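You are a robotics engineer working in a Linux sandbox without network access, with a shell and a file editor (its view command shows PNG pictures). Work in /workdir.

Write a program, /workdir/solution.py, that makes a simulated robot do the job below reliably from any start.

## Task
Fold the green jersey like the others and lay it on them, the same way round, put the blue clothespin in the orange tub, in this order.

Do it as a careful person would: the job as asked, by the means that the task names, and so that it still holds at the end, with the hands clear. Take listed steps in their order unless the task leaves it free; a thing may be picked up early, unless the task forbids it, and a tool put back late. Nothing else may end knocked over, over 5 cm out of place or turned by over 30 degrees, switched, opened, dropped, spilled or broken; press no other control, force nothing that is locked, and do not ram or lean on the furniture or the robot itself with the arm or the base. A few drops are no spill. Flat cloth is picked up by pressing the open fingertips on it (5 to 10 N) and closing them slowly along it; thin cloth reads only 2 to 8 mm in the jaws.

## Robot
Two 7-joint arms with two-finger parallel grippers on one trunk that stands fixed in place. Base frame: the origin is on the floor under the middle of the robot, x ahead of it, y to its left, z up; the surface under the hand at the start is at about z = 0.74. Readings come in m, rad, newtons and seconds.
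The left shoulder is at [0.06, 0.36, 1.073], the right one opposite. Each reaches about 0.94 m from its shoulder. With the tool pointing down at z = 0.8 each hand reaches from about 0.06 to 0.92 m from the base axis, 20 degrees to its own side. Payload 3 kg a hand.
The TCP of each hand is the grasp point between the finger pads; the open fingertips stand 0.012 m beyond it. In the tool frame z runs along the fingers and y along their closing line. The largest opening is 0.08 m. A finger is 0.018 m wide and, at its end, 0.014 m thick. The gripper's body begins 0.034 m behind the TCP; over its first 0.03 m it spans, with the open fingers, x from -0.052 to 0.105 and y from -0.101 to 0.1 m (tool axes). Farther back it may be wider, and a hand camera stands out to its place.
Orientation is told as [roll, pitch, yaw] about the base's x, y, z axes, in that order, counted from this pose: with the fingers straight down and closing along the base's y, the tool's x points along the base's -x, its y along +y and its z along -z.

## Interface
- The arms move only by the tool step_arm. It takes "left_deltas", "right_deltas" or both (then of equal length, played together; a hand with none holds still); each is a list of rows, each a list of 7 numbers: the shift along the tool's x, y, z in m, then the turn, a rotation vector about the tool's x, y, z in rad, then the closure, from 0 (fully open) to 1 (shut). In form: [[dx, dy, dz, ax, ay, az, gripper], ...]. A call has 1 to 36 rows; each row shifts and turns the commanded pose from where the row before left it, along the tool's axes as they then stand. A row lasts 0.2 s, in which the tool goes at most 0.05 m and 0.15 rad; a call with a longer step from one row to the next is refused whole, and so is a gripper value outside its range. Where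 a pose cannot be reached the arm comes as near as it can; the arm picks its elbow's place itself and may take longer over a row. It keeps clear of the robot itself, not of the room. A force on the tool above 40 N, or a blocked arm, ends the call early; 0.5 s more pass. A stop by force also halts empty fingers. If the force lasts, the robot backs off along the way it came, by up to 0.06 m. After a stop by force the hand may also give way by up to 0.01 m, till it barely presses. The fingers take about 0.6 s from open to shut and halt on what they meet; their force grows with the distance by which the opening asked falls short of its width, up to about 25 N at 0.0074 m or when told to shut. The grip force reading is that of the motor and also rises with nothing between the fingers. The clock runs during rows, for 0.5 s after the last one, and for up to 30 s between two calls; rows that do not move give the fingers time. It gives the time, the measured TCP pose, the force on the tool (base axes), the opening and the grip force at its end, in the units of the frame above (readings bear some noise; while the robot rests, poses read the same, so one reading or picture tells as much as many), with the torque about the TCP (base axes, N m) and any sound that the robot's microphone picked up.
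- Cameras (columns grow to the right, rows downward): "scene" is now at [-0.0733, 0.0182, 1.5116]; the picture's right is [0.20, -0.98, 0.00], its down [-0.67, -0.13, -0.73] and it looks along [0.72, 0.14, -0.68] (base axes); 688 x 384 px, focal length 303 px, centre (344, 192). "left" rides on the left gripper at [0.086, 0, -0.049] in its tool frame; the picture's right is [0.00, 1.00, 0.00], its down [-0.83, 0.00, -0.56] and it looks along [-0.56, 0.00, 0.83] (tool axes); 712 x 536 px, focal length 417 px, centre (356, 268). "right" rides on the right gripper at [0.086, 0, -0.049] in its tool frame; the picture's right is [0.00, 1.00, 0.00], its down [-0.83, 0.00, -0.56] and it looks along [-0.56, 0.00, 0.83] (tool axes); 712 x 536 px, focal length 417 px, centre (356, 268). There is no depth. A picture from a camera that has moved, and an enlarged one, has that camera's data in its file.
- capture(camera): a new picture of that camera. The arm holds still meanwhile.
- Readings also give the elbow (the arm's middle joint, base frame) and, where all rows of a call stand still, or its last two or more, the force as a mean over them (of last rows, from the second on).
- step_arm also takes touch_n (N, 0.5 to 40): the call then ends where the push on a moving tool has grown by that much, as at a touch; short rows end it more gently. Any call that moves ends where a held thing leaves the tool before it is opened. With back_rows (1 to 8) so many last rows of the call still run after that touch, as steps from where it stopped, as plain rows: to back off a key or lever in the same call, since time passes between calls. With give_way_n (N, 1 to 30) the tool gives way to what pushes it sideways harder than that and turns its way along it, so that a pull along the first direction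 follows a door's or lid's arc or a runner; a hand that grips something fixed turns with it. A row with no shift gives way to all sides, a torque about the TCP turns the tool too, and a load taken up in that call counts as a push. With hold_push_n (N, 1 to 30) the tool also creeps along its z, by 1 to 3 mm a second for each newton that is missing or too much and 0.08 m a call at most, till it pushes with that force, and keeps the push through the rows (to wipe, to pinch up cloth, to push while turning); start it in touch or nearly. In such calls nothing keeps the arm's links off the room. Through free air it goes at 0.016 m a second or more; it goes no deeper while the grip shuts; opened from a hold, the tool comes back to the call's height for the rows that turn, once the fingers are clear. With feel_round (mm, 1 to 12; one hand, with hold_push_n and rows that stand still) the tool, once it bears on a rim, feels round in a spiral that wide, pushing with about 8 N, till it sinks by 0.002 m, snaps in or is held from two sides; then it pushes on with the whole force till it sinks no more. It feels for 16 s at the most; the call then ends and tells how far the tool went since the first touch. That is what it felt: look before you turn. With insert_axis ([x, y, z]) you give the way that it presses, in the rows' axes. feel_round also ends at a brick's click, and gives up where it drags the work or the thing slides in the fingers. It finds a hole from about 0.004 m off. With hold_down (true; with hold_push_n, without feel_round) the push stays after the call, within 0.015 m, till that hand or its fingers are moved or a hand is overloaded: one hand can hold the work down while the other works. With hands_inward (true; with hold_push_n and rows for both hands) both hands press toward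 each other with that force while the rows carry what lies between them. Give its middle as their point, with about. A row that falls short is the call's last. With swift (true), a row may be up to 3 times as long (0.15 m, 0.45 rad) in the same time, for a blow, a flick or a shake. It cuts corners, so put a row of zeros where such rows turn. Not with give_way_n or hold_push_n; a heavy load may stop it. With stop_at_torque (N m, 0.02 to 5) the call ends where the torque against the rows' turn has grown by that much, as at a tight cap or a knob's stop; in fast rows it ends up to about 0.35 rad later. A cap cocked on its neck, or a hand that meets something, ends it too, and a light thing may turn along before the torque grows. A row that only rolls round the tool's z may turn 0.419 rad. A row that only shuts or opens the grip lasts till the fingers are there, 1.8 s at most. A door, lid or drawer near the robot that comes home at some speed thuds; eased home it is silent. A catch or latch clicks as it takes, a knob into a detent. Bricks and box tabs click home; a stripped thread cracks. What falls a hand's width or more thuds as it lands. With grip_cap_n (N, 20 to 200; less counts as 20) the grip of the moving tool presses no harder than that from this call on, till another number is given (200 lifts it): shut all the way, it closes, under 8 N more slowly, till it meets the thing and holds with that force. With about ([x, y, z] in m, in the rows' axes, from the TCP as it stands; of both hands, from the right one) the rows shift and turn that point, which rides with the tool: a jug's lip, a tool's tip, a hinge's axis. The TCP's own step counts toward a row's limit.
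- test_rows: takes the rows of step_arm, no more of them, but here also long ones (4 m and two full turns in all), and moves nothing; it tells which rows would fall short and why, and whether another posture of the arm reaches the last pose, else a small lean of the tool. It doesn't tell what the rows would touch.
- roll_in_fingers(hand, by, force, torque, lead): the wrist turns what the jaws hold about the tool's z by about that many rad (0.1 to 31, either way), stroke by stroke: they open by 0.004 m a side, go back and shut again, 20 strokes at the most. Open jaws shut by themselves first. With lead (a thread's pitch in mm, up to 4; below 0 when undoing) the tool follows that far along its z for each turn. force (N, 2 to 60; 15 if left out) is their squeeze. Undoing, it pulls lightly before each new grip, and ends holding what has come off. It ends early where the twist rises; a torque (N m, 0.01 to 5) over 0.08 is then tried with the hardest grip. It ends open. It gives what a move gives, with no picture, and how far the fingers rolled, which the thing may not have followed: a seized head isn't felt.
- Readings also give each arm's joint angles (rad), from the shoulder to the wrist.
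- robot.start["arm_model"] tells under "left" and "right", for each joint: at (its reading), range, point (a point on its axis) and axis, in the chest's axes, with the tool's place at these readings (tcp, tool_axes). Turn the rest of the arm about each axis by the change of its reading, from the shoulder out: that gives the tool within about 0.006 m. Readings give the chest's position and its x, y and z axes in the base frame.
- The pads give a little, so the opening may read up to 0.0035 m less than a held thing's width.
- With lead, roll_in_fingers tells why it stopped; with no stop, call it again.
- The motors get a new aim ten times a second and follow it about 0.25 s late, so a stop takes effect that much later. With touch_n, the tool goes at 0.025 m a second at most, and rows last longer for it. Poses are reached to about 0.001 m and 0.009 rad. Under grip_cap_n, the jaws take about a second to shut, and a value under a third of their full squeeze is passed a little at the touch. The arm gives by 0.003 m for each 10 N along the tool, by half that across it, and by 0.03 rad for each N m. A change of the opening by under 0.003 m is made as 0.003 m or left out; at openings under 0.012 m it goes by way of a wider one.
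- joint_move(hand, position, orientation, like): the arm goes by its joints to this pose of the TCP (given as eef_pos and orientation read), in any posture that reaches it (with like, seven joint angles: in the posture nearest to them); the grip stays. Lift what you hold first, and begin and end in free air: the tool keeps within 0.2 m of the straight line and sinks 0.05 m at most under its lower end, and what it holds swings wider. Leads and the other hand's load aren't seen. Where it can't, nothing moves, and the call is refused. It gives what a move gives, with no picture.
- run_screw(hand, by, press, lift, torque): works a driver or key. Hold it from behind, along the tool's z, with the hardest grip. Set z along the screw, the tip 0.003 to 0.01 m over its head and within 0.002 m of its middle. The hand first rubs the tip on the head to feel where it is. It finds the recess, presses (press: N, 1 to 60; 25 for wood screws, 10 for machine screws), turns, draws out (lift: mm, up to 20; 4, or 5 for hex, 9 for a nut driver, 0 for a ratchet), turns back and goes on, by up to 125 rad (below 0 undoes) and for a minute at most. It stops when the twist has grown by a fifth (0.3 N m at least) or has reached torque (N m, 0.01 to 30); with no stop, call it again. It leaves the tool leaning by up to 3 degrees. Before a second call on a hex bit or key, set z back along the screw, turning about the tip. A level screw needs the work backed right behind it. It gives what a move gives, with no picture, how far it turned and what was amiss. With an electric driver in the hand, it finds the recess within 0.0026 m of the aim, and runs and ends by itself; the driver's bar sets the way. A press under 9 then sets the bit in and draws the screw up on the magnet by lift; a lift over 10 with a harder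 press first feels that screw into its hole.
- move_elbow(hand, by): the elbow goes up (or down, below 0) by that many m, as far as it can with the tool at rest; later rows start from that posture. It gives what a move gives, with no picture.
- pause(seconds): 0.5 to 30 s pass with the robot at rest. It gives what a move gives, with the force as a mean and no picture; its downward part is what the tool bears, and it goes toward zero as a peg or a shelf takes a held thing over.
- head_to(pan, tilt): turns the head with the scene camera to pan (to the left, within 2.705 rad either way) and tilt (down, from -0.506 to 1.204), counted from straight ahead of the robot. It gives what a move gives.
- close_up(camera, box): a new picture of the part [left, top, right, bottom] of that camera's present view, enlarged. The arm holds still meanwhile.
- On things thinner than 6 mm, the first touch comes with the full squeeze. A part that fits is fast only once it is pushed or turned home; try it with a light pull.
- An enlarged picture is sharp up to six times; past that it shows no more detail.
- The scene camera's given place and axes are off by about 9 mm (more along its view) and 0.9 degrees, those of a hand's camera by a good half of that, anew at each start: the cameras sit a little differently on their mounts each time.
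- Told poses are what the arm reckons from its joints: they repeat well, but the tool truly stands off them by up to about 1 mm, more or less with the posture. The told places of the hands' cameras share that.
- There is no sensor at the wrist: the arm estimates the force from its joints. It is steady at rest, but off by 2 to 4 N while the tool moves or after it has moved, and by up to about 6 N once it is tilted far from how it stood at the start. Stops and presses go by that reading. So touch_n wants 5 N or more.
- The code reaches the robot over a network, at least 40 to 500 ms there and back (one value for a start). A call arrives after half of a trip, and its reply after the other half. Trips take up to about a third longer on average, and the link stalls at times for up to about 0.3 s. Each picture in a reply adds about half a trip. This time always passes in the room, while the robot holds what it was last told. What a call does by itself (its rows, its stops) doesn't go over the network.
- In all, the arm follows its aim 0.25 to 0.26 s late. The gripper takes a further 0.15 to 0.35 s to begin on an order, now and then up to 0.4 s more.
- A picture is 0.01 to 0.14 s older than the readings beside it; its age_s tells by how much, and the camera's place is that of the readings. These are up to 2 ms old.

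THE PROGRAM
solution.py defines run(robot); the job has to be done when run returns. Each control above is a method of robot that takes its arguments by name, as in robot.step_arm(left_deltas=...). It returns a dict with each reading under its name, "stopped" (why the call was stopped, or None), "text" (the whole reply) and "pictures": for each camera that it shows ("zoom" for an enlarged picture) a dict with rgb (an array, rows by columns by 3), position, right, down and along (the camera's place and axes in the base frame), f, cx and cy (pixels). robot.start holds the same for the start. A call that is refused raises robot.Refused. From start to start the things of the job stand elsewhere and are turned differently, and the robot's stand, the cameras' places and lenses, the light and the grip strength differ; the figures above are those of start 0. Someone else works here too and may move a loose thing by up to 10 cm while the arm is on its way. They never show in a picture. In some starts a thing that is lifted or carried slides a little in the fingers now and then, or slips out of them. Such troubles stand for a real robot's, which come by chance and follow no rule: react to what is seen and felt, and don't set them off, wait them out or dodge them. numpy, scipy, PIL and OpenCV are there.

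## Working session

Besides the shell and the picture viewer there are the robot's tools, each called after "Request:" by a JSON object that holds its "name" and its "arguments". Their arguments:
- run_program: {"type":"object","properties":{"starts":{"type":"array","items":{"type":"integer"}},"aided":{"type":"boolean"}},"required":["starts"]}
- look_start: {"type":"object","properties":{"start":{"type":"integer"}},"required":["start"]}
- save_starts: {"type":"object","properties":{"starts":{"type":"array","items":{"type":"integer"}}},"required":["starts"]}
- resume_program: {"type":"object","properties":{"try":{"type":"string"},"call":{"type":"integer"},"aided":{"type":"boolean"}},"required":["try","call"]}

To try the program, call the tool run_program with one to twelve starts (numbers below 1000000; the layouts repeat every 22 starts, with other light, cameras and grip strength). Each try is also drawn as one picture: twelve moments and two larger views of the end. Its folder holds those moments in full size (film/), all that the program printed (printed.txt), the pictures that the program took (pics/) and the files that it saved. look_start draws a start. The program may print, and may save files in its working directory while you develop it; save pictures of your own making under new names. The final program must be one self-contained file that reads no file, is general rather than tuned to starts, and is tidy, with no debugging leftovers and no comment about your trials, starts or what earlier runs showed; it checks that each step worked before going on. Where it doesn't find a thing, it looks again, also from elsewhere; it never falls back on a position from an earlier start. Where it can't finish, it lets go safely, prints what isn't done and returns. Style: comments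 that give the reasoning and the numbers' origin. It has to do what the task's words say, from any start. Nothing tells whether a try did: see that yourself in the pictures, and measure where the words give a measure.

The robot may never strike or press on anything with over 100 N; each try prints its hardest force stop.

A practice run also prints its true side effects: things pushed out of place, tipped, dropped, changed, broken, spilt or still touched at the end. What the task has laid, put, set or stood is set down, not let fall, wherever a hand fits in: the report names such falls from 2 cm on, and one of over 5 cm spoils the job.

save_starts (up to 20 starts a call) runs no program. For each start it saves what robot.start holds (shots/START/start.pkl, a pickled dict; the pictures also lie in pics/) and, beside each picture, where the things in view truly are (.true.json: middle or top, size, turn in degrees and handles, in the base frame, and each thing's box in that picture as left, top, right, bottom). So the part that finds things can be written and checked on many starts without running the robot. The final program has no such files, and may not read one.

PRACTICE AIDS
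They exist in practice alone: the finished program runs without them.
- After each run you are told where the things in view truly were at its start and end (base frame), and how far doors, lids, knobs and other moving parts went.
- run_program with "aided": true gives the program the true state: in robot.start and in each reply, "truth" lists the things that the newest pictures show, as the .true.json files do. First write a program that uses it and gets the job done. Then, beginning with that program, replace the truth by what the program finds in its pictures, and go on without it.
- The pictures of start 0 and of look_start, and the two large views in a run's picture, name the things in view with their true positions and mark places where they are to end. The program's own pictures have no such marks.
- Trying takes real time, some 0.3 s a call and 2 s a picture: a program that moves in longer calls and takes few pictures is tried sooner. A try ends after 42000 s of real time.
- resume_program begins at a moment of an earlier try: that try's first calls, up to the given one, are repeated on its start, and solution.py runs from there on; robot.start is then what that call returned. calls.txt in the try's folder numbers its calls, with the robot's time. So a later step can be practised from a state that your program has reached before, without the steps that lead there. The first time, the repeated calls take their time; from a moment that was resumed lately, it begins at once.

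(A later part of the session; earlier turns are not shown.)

View /workdir/view/a.png

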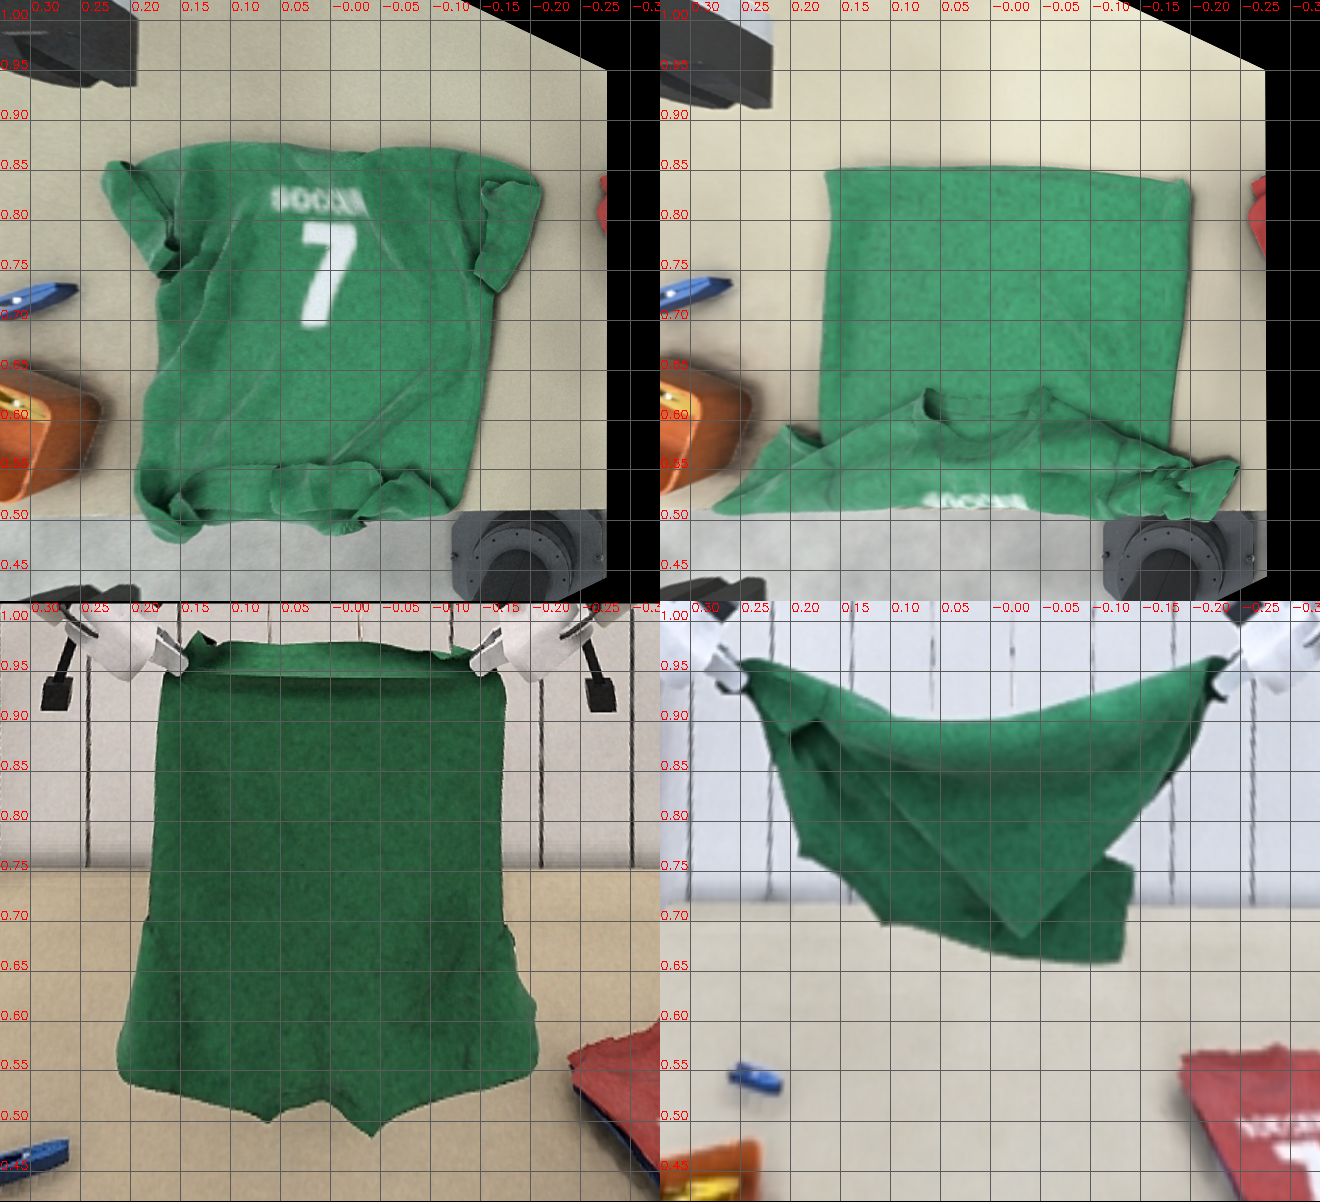

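```bash
cd /workdir; ls; cat lib.py; cat solution.py; cat /tmp/fake.py; cat tools/seq.py; cat tools/mont.py
```

```text
__pycache__
lib.py
pics
runs
shots
solution.py
start0
tools
view
import time, os, json, numpy as np
from scipy.spatial.transform import Rotation as Rot
R0=np.diag([-1.,1.,-1.])
A=np.array
def rmat(rpy): return Rot.from_euler('xyz',rpy).as_matrix()@R0
def ori(head=0,tilt=0,roll=0):
    "tool leaning by tilt (deg) toward the heading head, rolled about its own z"
    return Rot.from_euler('ZY',[head,-tilt],degrees=True).as_matrix()@R0@Rot.from_euler('z',roll,degrees=True).as_matrix()
def rv2m(v):
    t=np.linalg.norm(v)
    if t<1e-12: return np.eye(3)
    k=v/t;K=A([[0,-k[2],k[1]],[k[2],0,-k[0]],[-k[1],k[0],0]])
    return np.eye(3)+np.sin(t)*K+(1-np.cos(t))*K@K
def m2rv(R): return Rot.from_matrix(R).as_rotvec()
class Kin:
    def __init__(s,m,chest=(0,0,1.073)):
        s.at=A(m['at']);s.rng=A(m['range']);s.pt=A(m['point'])+chest;s.ax=A(m['axis']);s.ax/=np.linalg.norm(s.ax,axis=1)[:,None]
        s.tcp=A(m['tcp'])+chest;u,_,v=np.linalg.svd(A(m['tool_axes']).T);s.R=u@v
    def fk(s,q):
        R=np.eye(3);t=np.zeros(3);P=[];X=[]
        for i in range(7):
            P.append(R@s.pt[i]+t);X.append(R@s.ax[i])
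            r=rv2m(s.ax[i]*(q[i]-s.at[i]));t=t+R@(s.pt[i]-r@s.pt[i]);R=R@r
        return R@s.tcp+t,R@s.R,A(P),A(X)
    def ik(s,p,R,q,n=40):
        q=A(q,float);mid=s.rng.mean(1);half=(s.rng[:,1]-s.rng[:,0])/2
        for it in range(n):
            pp,RR,P,X=s.fk(q)
            e=np.r_[p-pp,0.3*m2rv(R@RR.T)]
            J=np.r_[np.cross(X,pp-P).T,0.3*X.T]
            Ji=J.T@np.linalg.inv(J@J.T+1e-4*np.eye(6))
            u=(q-mid)/half
            dq=Ji@e
            if it<n-8: dq+=(np.eye(7)-Ji@J)@(-0.3*u**5)
            dq*=min(1,0.25/max(1e-9,abs(dq).max()))
            q=np.clip(q+dq,s.rng[:,0],s.rng[:,1])
        pp,RR,P,X=s.fk(q)
        return q,np.linalg.norm(p-pp),np.linalg.norm(m2rv(R@RR.T)),P
def project(pic,P):
    d=A(P)-pic['position'];z=d@pic['along']
    return np.stack([pic['cx']+pic['f']*(d@pic['right'])/z,pic['cy']+pic['f']*(d@pic['down'])/z],-1)
def ray(pic,uv):
    uv=A(uv,float);return A(pic['along'])+((uv[...,:1]-pic['cx'])*A(pic['right'])+(uv[...,1:]-pic['cy'])*A(pic['down']))/pic['f']
def on_plane(pic,uv,z):
    r=ray(pic,uv);return A(pic['position'])+r*((z-pic['position'][2])/r[...,2:])
def load(path):
    import cv2
    p={k:(A(v) if isinstance(v,list) else v) for k,v in json.load(open(path[:-4]+'.json')).items()}
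    p['rgb']=cv2.imread(path)[...,::-1].copy();return p
class Bot:
    def __init__(s,robot):
        s.r=robot;s.f=open('log.txt','w');s.st=robot.start;s.truth=s.st.get('truth');s.t0=time.time();s.n=0
        s.g={h:(0. if s.st[h+'_finger_gap']>0.07 else 1. if s.st[h+'_finger_gap']<0.015 else 1-s.st[h+'_finger_gap']/0.08) for h in('left','right')}
    def pose(s,h): return A(s.st[h+'_eef_pos']),rmat(s.st[h+'_orientation'])
    def call(s,name,**k):
        t=time.time();r=getattr(s.r,name)(**k);s.n+=1
        if 'left_eef_pos' in r: s.st=r
        if r.get('truth'): s.truth=r['truth']
        x=s.st;msg=f'#{s.n} {name} real {time.time()-t:.0f} t {x["t"]}'
        if name=='step_arm':
            for h in('left','right'):
                if h+'_deltas' in k: msg+=f' | {h[0]} n{len(k[h+"_deltas"])} {x[h+"_eef_pos"]} F{x[h+"_force"]} gap {x[h+"_finger_gap"]}'
            extra=[l for l in r['text'].split('\n') if not l.startswith(('t:','left_','right_','chest','head','left joints','right joints'))]
            msg+=f' {r["stopped"]} {extra}'
        s.log(msg);return r
    def log(s,*a): print(*a,file=s.f,flush=True)
    def go(s,left=None,right=None,step=0.048,turn=0.145,**k):
        """left/right: list of waypoints (p,R,g[,rows]); None keeps a value"""
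        ways={h:w for h,w in(('left',left),('right',right)) if w}
        cur={h:(*s.pose(h),s.g[h]) for h in ways};rows={h:[] for h in ways}
        for i in range(max(map(len,ways.values()))):
            nxt={};n=1
            for h,w in ways.items():
                p0,Ra,g0=cur[h];x=w[i] if i<len(w) else (None,None,None)
                nxt[h]=(p0 if x[0] is None else A(x[0],float),Ra if x[1] is None else x[1],g0 if x[2] is None else x[2])
                n=max(n,int(np.ceil(np.linalg.norm(nxt[h][0]-p0)/step)),int(np.ceil(np.linalg.norm(m2rv(Ra.T@nxt[h][1]))/turn)),x[3] if len(x)>3 else 1)
            for h in ways:
                p0,R,g0=cur[h];p1,Rb,g1=nxt[h];rv=m2rv(R.T@Rb)/n
                for j in range(n):
                    rows[h].append([float(v) for v in(*(R.T@(p1-p0)/n),*rv,g0+(g1-g0)*(j+1)/n)]);R=R@rv2m(rv)
            cur=nxt
        N=len(rows[h])
        for a in range(0,N,36):
            r=s.call('step_arm',**{h+'_deltas':rows[h][a:a+36] for h in ways},**k)
            if r['stopped']: break
        for h in ways: s.g[h]=cur[h][2]
        return r
    def jersey(s):
        for t in s.truth or []:
            if t['name'].startswith('green'): return t
    def cap(s,c,box=None):
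        r=s.call('capture',camera=c) if box is None else s.call('close_up',camera=c,box=box)
        j=s.jersey()
        if j: s.log('   J',{k:j[k] for k in('own_corners','neck','top_z','lies_open')})
        return r['pictures'][c if box is None else 'zoom']
import sys;sys.path.insert(0,'/workdir')
from lib import *
def unit(v): return v/np.linalg.norm(v)
HS=('left','right');SG={'left':1,'right':-1}
Z=0.7505
def G(w): return 1-w/0.08
def run(robot):
    b=Bot(robot);n=int(os.getcwd().split('start')[-1])
    V={4:1,11:2,17:3,19:4,0:5,26:6,33:7,39:8,41:9,22:10,1:11,48:12}[n]
    b.log('variant',V,time.time())
    J=b.jersey();c=A(J['centre']);oc=A(J['own_corners']);yj=c[1];yc=0.08 if yj>0 else 0.0
    b.call('head_to',pan=0.0,tilt=0.6)
    OC=lambda:A(b.jersey()['own_corners'])
    def both(f,hs=HS,**k): return b.go(**{h:f(h,SG[h]) for h in hs},**k)
    IN=lambda s,t=0:ori(-90*s,t,0)
    def scene(): return b.cap('scene',[144,80,544,304])
    def look():
        both(lambda h,s:[(b.pose(h)[0]+[0,0,0.08],None,None),([0.70,yc+0.2*s,1.05],IN(s),0)])
        b.cap('left');b.cap('right');scene()
    def pinch(P,R,w=0.045,z=Z,hs=HS):
        both(lambda h,s:[([*P[h][:2],z+0.07],R[h],G(w)),([*P[h][:2],z+0.012],None,None),([*P[h][:2],z],None,None,2),([*P[h][:2],z-0.001],None,1,4),([*P[h][:2],z+0.001],None,1,3)],hs)
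    def release(hs=HS,w=0.04):
        both(lambda h,s:[(b.pose(h)[0]+[0,0,0.002],None,G(w),3),(b.pose(h)[0]+[0,0,0.004],None,None,2),(b.pose(h)[0]+[0,0,0.06],None,None,2)],hs)
    def grab(h,i,out=0.0,R=None):
        R=ori(-90*SG[h],75,0) if R is None else R;z=R[:,2];o=HS[1-HS.index(h)]
        def tgt():
            tip=OC()[i];ax=b.pose(o)[0];r=unit(A([*(tip-ax)[:2],0]))
            return tip+[0,0,0.02]+0.008*z+out*r
        b.go(**{h:[(tgt()-0.1*z,R,G(0.06))]});b.cap(h);t=tgt()
        b.go(**{h:[(t,R,None),(t+0.001*z,None,1,2),(t+0.002*z,None,1,3)]})
    first='right' if V==8 else 'left';second=HS[1-HS.index(first)];s1=SG[first]
    b.go(**{second:[([0.6,-0.35*s1,1.12],ori(90*s1,45,0),0),([0.66,-0.30*s1,1.12],ori(90*s1,75,0),0)]})
    d=unit((oc[3]-c)[:2]);p=oc[3][:2]-0.022*d;hd=np.degrees(np.arctan2(d[1],d[0]))-(180 if first=='left' else 0)
    R=ori(hd,0,0) if first=='left' else ori(hd-40,12,0)
    pinch({first:p},{first:R},0.06,hs=[first])
    b.go(**{first:[([*p,0.85],None,1),([0.66,(p[1]+0.04*s1)/2,1.1],ori(-40*s1,10,0),1),([0.66,0.04*s1,1.48],ori(-40*s1,50,0),1)]})
    b.cap('scene',[200,0,500,300]);b.cap(second)
    def spread(w,z=1.2,x=0.72):
        both(lambda h,s:[([x,yc+s*(w/2-0.05),z],ori(-80*s,50,0),1),([x,yc+s*w/2,z],None,1,2)]);scene()
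    def lay(w,L,xe,tilt=20,x0=0.84):
        "hang length L, hands end at xe"
        both(lambda h,s:[([x0,yc+s*w/2,0.76+L],ori(-70*s,45,0),1),([x0-0.06,yc+s*w/2,0.74+L*0.7],None,1,3),([xe+0.08,yc+s*w/2,0.74+L*0.28],IN(s,tilt),1,6),([xe,yc+s*w/2,0.775],IN(s,tilt),1,4)])
        scene()
    def frame():
        o=OC();hl,hr=sorted(o[:2,:2],key=lambda p:-p[1]);eu=unit(hl-hr);m=(hl+hr)/2;ev=A([eu[1],-eu[0]])
        if (A(b.jersey()['neck'][:2])-m)@ev<0: ev=-ev
        return (lambda u,v:m+u*eu+v*ev),(lambda p:((p[:2]-m)@eu,(p[:2]-m)@ev))
    def fold(uv,R,line=0.10,hs=HS,w=0.04,zend=0.775,R2=None):
        F,_=frame();P={h:F(SG[h]*uv[h][0],uv[h][1]) for h in hs};pinch(P,R,w,hs=hs)
        def arc(h,s):
            r=uv[h][0]-line;W=[]
            for a in(40,80,115,150):
                W.append(([*F(s*(line+r*np.cos(np.radians(a))),uv[h][1]),0.757+max(0.03,0.85*r*np.sin(np.radians(a)))],R2[h] if R2 and a==80 else None,1,2))
            return W+[([*F(s*(line-r+0.008),uv[h][1]),zend],None,1,2)]
        both(arc,hs);scene();release(hs)
    def sleeves(mode):
        F,U=frame();o=OC();uv={}
        for p in o[2:]:
            u,v=U(p);uv['left' if u>0 else 'right']=(abs(u)-0.03,v-0.012)
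        if len(uv)<2: return
        if mode=='x':
            for h in HS:
                fold(uv,{k:IN(SG[k],10) for k in HS},hs=[h]);b.go(**{h:[([0.68,yc+0.25*SG[h],0.92],None,None)]})
        else:
            for h in HS:
                fold(uv,{k:ori(0,15 if F(0,0.33)[0]>0.7 else 0) for k in HS},hs=[h]);b.go(**{h:[([0.68,yc+0.3*SG[h],0.92],None,None)]})
        look()
    def sides(v,mode,line=0.10):
        F,U=frame();uv={h:(0.152,v) for h in HS};far=F(0,v)[0]>0.74
        if mode=='x': fold(uv,{k:IN(SG[k],15) if not far else ori(-35*SG[k],20) for k in HS},line,hs=HS) if not far else [ (fold(uv,{k:ori(-30*SG[k],20) for k in HS},line,hs=[h]),b.go(**{h:[([0.68,yc+0.3*SG[h],0.92],None,None)]})) for h in HS]
        else:
            for h in HS:
                fold(uv,{k:ori(0,20 if far else 0) for k in HS},line,hs=[h]);b.go(**{h:[([0.68,yc+0.3*SG[h],0.92],None,None)]})
        look()
    def half(vg,L=0.455):
        F,U=frame();P={h:F(SG[h]*0.085,vg) for h in HS};pinch(P,{h:IN(SG[h],8) for h in HS},0.05)
        r=0.215;xf=0.54
        both(lambda h,s:[([P[h][0]-0.05,P[h][1],0.79],None,1,2),([xf-r*0.8,P[h][1],0.755+r*0.6],None,1,5)]);scene()
        both(lambda h,s:[([xf+r*np.cos(a),P[h][1],0.76+0.9*r*np.sin(a)],None,1,2) for a in np.radians([115,90,65,40,20])]+[([xf+r,P[h][1],0.785],None,1,2)]);scene()
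        release();look()
    if V==8:
        grab('left',1);b.go(right=[([0.66,-0.2,1.25],None,1)],left=[([0.66,0.06,1.25],ori(-75,65,0),1)])
        b.go(right=[(None,None,0,2),([0.66,-0.30,1.15],ori(70,60,0),0),([0.66,-0.32,1.15],ori(90,75),0)],left=[(None,None,1,2),([0.66,0.04,1.4],None,1),([0.66,0.04,1.48],None,1)])
        b.cap('scene',[200,0,500,300]);b.cap('right')
        r=OC()[0]-b.pose('left')[0];a=np.degrees(np.arctan2(r[1],r[0]));b.log('corner angle',a)
        turn=np.clip((-90-a+180)%360-180,-35,60);b.go(left=[(None,ori(-75+turn,52),1)]);b.call('pause',seconds=1)
        b.cap('scene',[200,0,500,300]);b.cap('right')
        r=OC()[0]-b.pose('left')[0];a=np.degrees(np.arctan2(-r[1],-r[0]));b.log('approach',a)
        grab('right',0,R=ori(np.clip(a,45,125),75));spread(0.315,1.25);lay(0.315,0.45,0.53);release();look()
    elif V==11:
        grab('right',1,0);spread(0.49,1.15);lay(0.49,0.30,0.57);release(['right'])
        b.go(right=[([0.70,yc-0.2,1.05],IN(-1),0)]);b.cap('right');scene()
        o=OC();p=o[2][:2];pinch({'right':p-[0.02,0]},{'right':ori(20,18)},0.06,hs=['right'])
        b.go(left=[(None,None,1,3),([0.62,yc+0.2,1.1],None,1)],right=[([*p,0.85],None,1),([0.7,yc-0.12,1.1],None,1)]);spread(0.46);return
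    else:
        grab('right',2,0.012);spread(0.46)
        if V in(6,7):
            sg=1 if V==6 else -1
            for a in(60,120):
                both(lambda h,s:[([0.72,yc+s*0.235,1.2],ori(-90*s,80,sg*s*a),1)]);scene()
            both(lambda h,s:[([0.72,yc+s*0.23,1.2],ori(-80*s,50,0),1)]);scene()
        lay(0.46,0.35,0.62 if V in(1,2,3,12) else 0.525);release();look()
    if V in(1,2,3,12):
        N=A(b.jersey()['neck'])
        if V==3:
            pinch({'left':N[:2]-[0.012,0]},{'left':IN(1)},0.035,0.757,hs=['left'])
            b.go(left=[([N[0]-0.06,N[1],0.84],None,1,3),([0.58,N[1],0.83],None,1,3),([0.515,N[1],0.775],None,1,3)]);release(['left']);look()
        else:
            P={h:N[:2]+[-0.018,SG[h]*0.115] for h in HS}
            pinch(P,{h:IN(SG[h],5) for h in HS},0.04,{1:0.754,2:0.758,12:0.7505}[V])
            both(lambda h,s:[([P[h][0]-0.05,P[h][1],0.85],None,1,3)]);scene()
            spread(0.23,1.23);lay(0.23,0.45,0.525,10);release();look()
        if V==3: sides(0.26,'x')
        else: sleeves('x' if V==1 else 'y')
        F,U=frame();sides(max(0.03,U(A([0.83,yc]))[1]),'x' if V==1 else 'y')
        half(0.425)
    if V in(4,5,6,7):
        F,U=frame();v=max(0.025,U(A([0.835,yc]))[1])
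        if V in(6,7): sleeves('y')
        sides(v,'y' if V!=5 else 'x',0.10 if V!=4 else 0.09)
    if V in(9,10):
        F,U=frame();P={h:F(SG[h]*0.15,0.02) for h in HS};pinch(P,{h:ori(-10*SG[h],20) for h in HS},0.045)
        both(lambda h,s:[([P[h][0]-0.03,P[h][1],0.86],None,1,3),([0.74,P[h][1],1.1],None,1)])
        spread(0.30,1.25);lay(0.30,0.45,0.53);release();look()
    if V in(8,9,10):
        sleeves('y');sides(0.03,'x' if V==9 else 'y');half(0.02)
    b.log('end',time.time())
import sys,os;sys.path.insert(0,'/workdir')
from lib import *
import pickle,copy
class Fake:
    def __init__(s,n):
        n0=n;n=int(n)%22;s.start=pickle.load(open(f'/workdir/shots/{n}/start.pkl','rb'));s.start['truth']=json.load(open(f'/workdir/shots/{n}/pics/000_scene.true.json'))['things']
        s.s=copy.deepcopy(s.start);s.K={h:Kin(s.start['arm_model'][h]) for h in('left','right')};s.q={h:s.K[h].at for h in s.K};s.hn=n0 not in('39',);s.y=0.08 if n<2 else 0
    def step_arm(s,**k):
        for h in('left','right'):
            if h+'_deltas' not in k: continue
            p=A(s.s[h+'_eef_pos']);R=rmat(s.s[h+'_orientation']);bad=0
            for r in k[h+'_deltas']:
                assert np.linalg.norm(r[:3])<=0.05 and np.linalg.norm(r[3:6])<=0.15 and 0<=r[6]<=1
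                p=p+R@r[:3];R=R@rv2m(A(r[3:6]));s.q[h],e,a,_=s.K[h].ik(p,R,s.q[h],12);bad=max(bad,e,a*0.1)
            if bad>0.003: print(os.getcwd(),'!!!! unreachable',h,round(bad,3),p.round(2),s.s['t'])
            s.s[h+'_eef_pos']=p.round(3).tolist();s.s[h+'_orientation']=Rot.from_matrix(R@R0).as_euler('xyz').round(3).tolist();s.s[h+'_joint angles']=s.q[h]
        s.s['t']=round(s.s['t']+0.2*len(k.get('left_deltas') or k['right_deltas'])+0.7,1);s.s['text']=''
        J=s.s['truth'][0]
        for h in('left','right'):
            p=A(s.s[h+'_eef_pos'])
            if p[2]>1.45: J['own_corners']=[(p+v).tolist() for v in([0.02,0,-.62],[0,0.04,-.4],[0,-.05,-.55],[0,0,0])]
        if s.s['t']>22 and s.s['left_eef_pos'][2]<1.1:
            x=0.86 if s.hn else 0.53;e=-1 if s.hn else 1;y=s.y
            J['own_corners']=[[x,y+.167,.74],[x,y-.167,.74],[x+e*.335,y-.235,.74],[x+e*.335,y+.235,.74]];J['neck']=[x+e*0.25,y,.74]
        return s.s
    def capture(s,camera): return s.s
    def close_up(s,camera,box): s.s['pictures']['zoom']=s.s['pictures']['scene'];return s.s
    def __getattr__(s,n): return lambda **k:s.s
import solution
for n in sys.argv[1:]:
    os.makedirs(f'/tmp/start{n}',exist_ok=True);os.chdir(f'/tmp/start{n}');solution.run(Fake(n))
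    print(n,[l for l in open('log.txt') if l[0]=='#'][-1][:40])
"""seq.py out cols kinds run... : top-down (rectified) hand views / zoom views in order"""
import sys,glob,os;sys.path.insert(0,'/workdir');sys.path.insert(0,'/workdir/tools')
from lib import *
from mont import mont
import cv2
def top(pic,x0=0.42,x1=1.02,yc=0,w=0.66,res=0.002,z=0.745):
    xs=np.arange(x1,x0,-res);ys=np.arange(yc+w/2,yc-w/2,-res)
    P=np.stack([*np.meshgrid(xs,ys,indexing='ij'),np.full((len(xs),len(ys)),z)],-1)
    uv=project(pic,P).astype(np.float32)
    return cv2.remap(pic['rgb'][...,::-1].copy(),uv[...,0],uv[...,1],cv2.INTER_LINEAR)
if __name__=='__main__':
    ims=[];labs=[]
    for r in sys.argv[4:]:
        for f in sorted(glob.glob(f'/workdir/runs/{r}/pics/*.png')):
            k=os.path.basename(f)[4:-4];n=int(os.path.basename(f)[:3])
            if n==0: continue
            p=load(f)
            if k=='right' and 't' in sys.argv[3] and p['along'][2]<-0.7:
                ims.append(top(p,yc=p['position'][1]+0.286));labs.append(f'{r} {n}')
            if k=='zoom' and 'z' in sys.argv[3]:
                im=p['rgb'][...,::-1];h,w=im.shape[:2];im=im[:,w//2-211:w//2+211];ims.append(cv2.resize(im,(330,300),interpolation=cv2.INTER_AREA));labs.append(f'{r} {n}')
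    mont(ims,int(sys.argv[2]),sys.argv[1],1,labs)
import sys,cv2,numpy as np
def mont(ims,cols,out,scale=1.0,labels=None):
    L=[]
    for i,im in enumerate(ims):
        if isinstance(im,str):
            lab=im[-28:]; im=cv2.imread(im)
        else: lab=''
        if labels: lab=labels[i]
        if im.ndim==2: im=cv2.cvtColor(im,cv2.COLOR_GRAY2BGR)
        im=cv2.resize(im,None,fx=scale,fy=scale,interpolation=cv2.INTER_AREA)
        cv2.putText(im,str(lab),(3,14),0,0.45,(0,0,0),3);cv2.putText(im,str(lab),(3,14),0,0.45,(0,255,255),1)
        L.append(im)
    h=max(i.shape[0] for i in L);w=max(i.shape[1] for i in L)
    rows=(len(L)+cols-1)//cols
    M=np.zeros((rows*h,cols*w,3),np.uint8)
    for i,im in enumerate(L):
        M[i//cols*h:i//cols*h+im.shape[0],i%cols*w:i%cols*w+im.shape[1]]=im
    cv2.imwrite(out,M)
if __name__=='__main__':
    mont(sys.argv[4:],int(sys.argv[2]),sys.argv[1],float(sys.argv[3]))
```

View /workdir/start0/pics/000_scene.png

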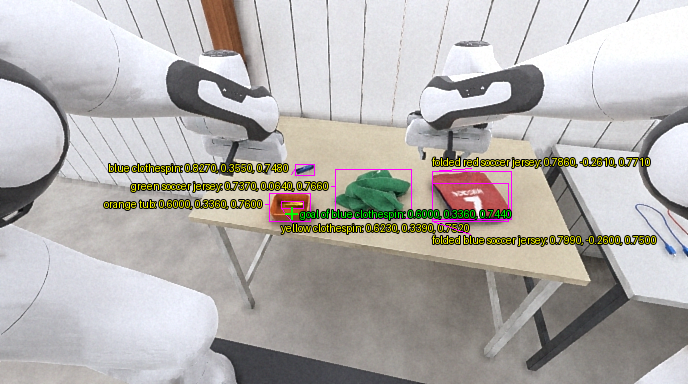

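```bash
cd /workdir; ls runs view; ls runs/005_start1/pics runs/005_start1; cat runs/005_start1/log.txt | cut -c1-260; cat shots/0/pics/000_scene.true.json | head -c 3000
```

```text
runs:
003_start0
004_start0
004_start17
004_start19
004_start4
005_start0
005_start1
005_start11
005_start17
005_start19
005_start22
005_start26
005_start33
005_start39
005_start4
005_start41
005_start48

view:
a.png
b.png
runs/005_start1:
calls.txt
film
film.png
log.txt
pics
printed.txt
solution.py

runs/005_start1/pics:
000_left.json
000_left.png
000_right.json
000_right.png
000_scene.json
000_scene.png
007_zoom.json
007_zoom.png
008_right.json
008_right.png
011_right.json
011_right.png
015_zoom.json
015_zoom.png
017_zoom.json
017_zoom.png
022_right.json
022_right.png
023_zoom.json
023_zoom.png
028_zoom.json
028_zoom.png
variant 11 1798483283.757307
#1 head_to real 5 t 1.6
#2 step_arm real 12 t 5.8 | r n16 [0.6608, -0.3006, 1.1196] F[-3.2, -1.8, -0.6] gap 0.08 None []
#3 step_arm real 374 t 17.1 | l n20 [0.6938, 0.1794, 0.7548] F[-0.6, -1.8, 8.5] gap 0.0046 None []
#4 step_arm real 153 t 21.3 | l n17 [0.6633, 0.0391, 1.477] F[-0.7, -1.4, 0.1] gap 0.0045 None []
#5 close_up real 13 t 21.3
   J {'own_corners': [[0.721, 0.013, 1.11], [0.647, 0.016, 0.947], [0.725, 0.044, 1.0], [0.65, 0.052, 1.467]], 'neck': [0.633, 0.085, 1.258], 'top_z': 1.488, 'lies_open': 0.13}
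#6 capture real 19 t 21.3
   J {'own_corners': [[0.731, 0.008, 1.111], [0.648, 0.013, 0.947], [0.737, 0.036, 1.001], [0.651, 0.052, 1.466]], 'neck': [0.64, 0.085, 1.256], 'top_z': 1.488, 'lies_open': 0.13}
#7 step_arm real 105 t 24.2 | r n6 [0.6484, -0.0764, 0.9913] F[-2.0, -3.2, 0.0] gap 0.06 None []
#8 capture real 18 t 24.2
   J {'own_corners': [[0.728, 0.011, 1.11], [0.65, 0.013, 0.946], [0.731, 0.039, 0.999], [0.651, 0.052, 1.466]], 'neck': [0.639, 0.086, 1.256], 'top_z': 1.488, 'lies_open': 0.13}
#9 step_arm real 199 t 28.2 | r n8 [0.6504, 0.0228, 0.9633] F[-3.4, -2.9, 0.9] gap 0.0024 None []
#10 step_arm real 179 t 31.4 | l n11 [0.7206, 0.3242, 1.149] F[0.5, -0.9, 1.9] gap 0.0045 | r n11 [0.7211, -0.1651, 1.1497] F[-3.8, -0.2, -1.2] gap 0.0024 None []
#11 close_up real 11 t 31.4
   J {'own_corners': [[0.71, 0.032, 0.89], [0.726, -0.162, 1.126], [0.73, -0.057, 0.836], [0.719, 0.341, 1.138]], 'neck': [0.722, 0.209, 0.93], 'top_z': 1.169, 'lies_open': 0.21}
#12 step_arm real 161 t 36.2 | l n17 [0.5831, 0.3255, 0.7863] F[-1.7, -1.0, -1.7] gap 0.0034 | r n17 [0.582, -0.1632, 0.7967] F[-2.7, -2.1, 7.4] gap 0.0024 stopped in row 17 (right hand): the force on the tool passed its limit at 40 N (the readings are from af
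#13 close_up real 14 t 36.2
   J {'own_corners': [[0.819, 0.035, 0.742], [0.585, -0.177, 0.782], [0.885, -0.049, 0.741], [0.584, 0.345, 0.786]], 'neck': [0.792, 0.219, 0.742], 'top_z': 0.813, 'lies_open': 0.55}
#14 step_arm real 167 t 40.5 | r n7 [0.5816, -0.1622, 0.8544] F[-1.8, -1.8, -1.8] gap 0.0403 None ['stops so far: 1, the hardest at 40 N']
#15 step_arm real 71 t 42.4 | r n5 [0.7007, -0.1218, 1.0507] F[-0.7, -1.7, -1.0] gap 0.08 None ['stops so far: 1, the hardest at 40 N']
#16 capture real 15 t 42.4
   J {'own_corners': [[0.819, 0.035, 0.742], [0.58, -0.167, 0.782], [0.885, -0.049, 0.741], [0.584, 0.345, 0.786]], 'neck': [0.792, 0.219, 0.742], 'top_z': 0.798, 'lies_open': 0.56}
#17 close_up real 19 t 42.4
   J {'own_corners': [[0.819, 0.035, 0.742], [0.58, -0.167, 0.782], [0.885, -0.049, 0.741], [0.584, 0.345, 0.786]], 'neck': [0.792, 0.219, 0.742], 'top_z': 0.798, 'lies_open': 0.56}
#18 step_arm real 162 t 46.8 | r n20 [0.8627, -0.0472, 0.8116] F[0.1, -1.8, 0.8] gap 0.06 None ['right hand out of reach, approached as far as the arm can: row 10 (row 10: the arm is stretched; short by 0.02 m and 0.0 rad)', 'stops so far: 1, the hardest at 40
#19 step_arm real 74 t 48.6 | l n10 [0.5836, 0.3253, 0.7871] F[-0.4, -1.6, 0.3] gap 0.0034 | r n10 [0.8644, -0.0477, 0.8178] F[0.0, -1.2, 0.7] gap 0.0 None ['right hand out of reach, approached as far as the arm can: row 1 (row 1: the arm is stretched; short b
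#20 step_arm real 122 t 52.2 | l n12 [0.7201, 0.3101, 1.1996] F[1.2, -2.5, -1.3] gap 0.0034 | r n12 [0.7206, -0.1503, 1.2004] F[-2.3, -1.1, 0.3] gap 0.0 None ['stops so far: 1, the hardest at 40 N']
#21 close_up real 9 t 52.2
   J {'own_corners': [[0.789, 0.296, 0.84], [0.614, 0.153, 0.743], [0.836, 0.276, 0.741], [0.718, 0.327, 1.189]], 'neck': [0.704, 0.343, 0.974], 'top_z': 1.211, 'lies_open': 0.13}
{"time_s": 0.0, "things": [{"name": "green soccer jersey", "centre": [0.737, 0.064, 0.766], "corners": [[0.674, 0.199, 0.748], [0.632, -0.01, 0.746], [0.789, -0.059, 0.769], [0.833, 0.136, 0.743]], "top_z": 0.82, "own_corners": [[0.693, 0.024, 0.746], [0.702, 0.076, 0.742], [0.757, 0.036, 0.741], [0.686, 0.201, 0.747]], "lies_open": 0.2, "neck": [0.761, 0.114, 0.742], "box": [335, 169, 411, 218]}, {"name": "blue clothespin", "centre": [0.827, 0.355, 0.748], "size": [0.076, 0.018, 0.016], "yaw": -49.0, "tilt": 0, "foot_top_z": [0.74, 0.755], "box": [295, 164, 314, 175]}, {"name": "pin tub", "top": [0.6, 0.336, 0.744], "size": [0.111, 0.086], "yaw": -81.0}, {"name": "orange tub", "centre": [0.6, 0.336, 0.76], "size": [0.125, 0.1, 0.04], "yaw": -81.0, "tilt": 0, "foot_top_z": [0.74, 0.78], "box": [269, 193, 310, 221]}, {"name": "yellow clothespin", "centre": [0.623, 0.339, 0.752], "size": [0.076, 0.018, 0.016], "yaw": -85.0, "tilt": 0, "foot_top_z": [0.744, 0.759], "box": [281, 201, 303, 208]}, {"name": "folded red soccer jersey", "centre": [0.786, -0.261, 0.771], "size": [0.215, 0.244, 0.021], "yaw": -69.0, "tilt": 0, "foot_top_z": [0.761, 0.781], "box": [432, 171, 511, 219]}, {"name": "folded blue soccer jersey", "centre": [0.799, -0.26, 0.75], "size": [0.215, 0.244, 0.021], "yaw": -72.0, "tilt": 0, "foot_top_z": [0.738, 0.762], "box": [432, 183, 508, 221]}]}
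```

```bash
cd /workdir; python3 tools/seq.py view/a.png 5 tz 005_start1 005_start39 005_start41; python3 tools/mont.py view/b.png 2 1 start0/pics/000_right.png shots/1/pics/000_right.png
```

```text
(no output)
```

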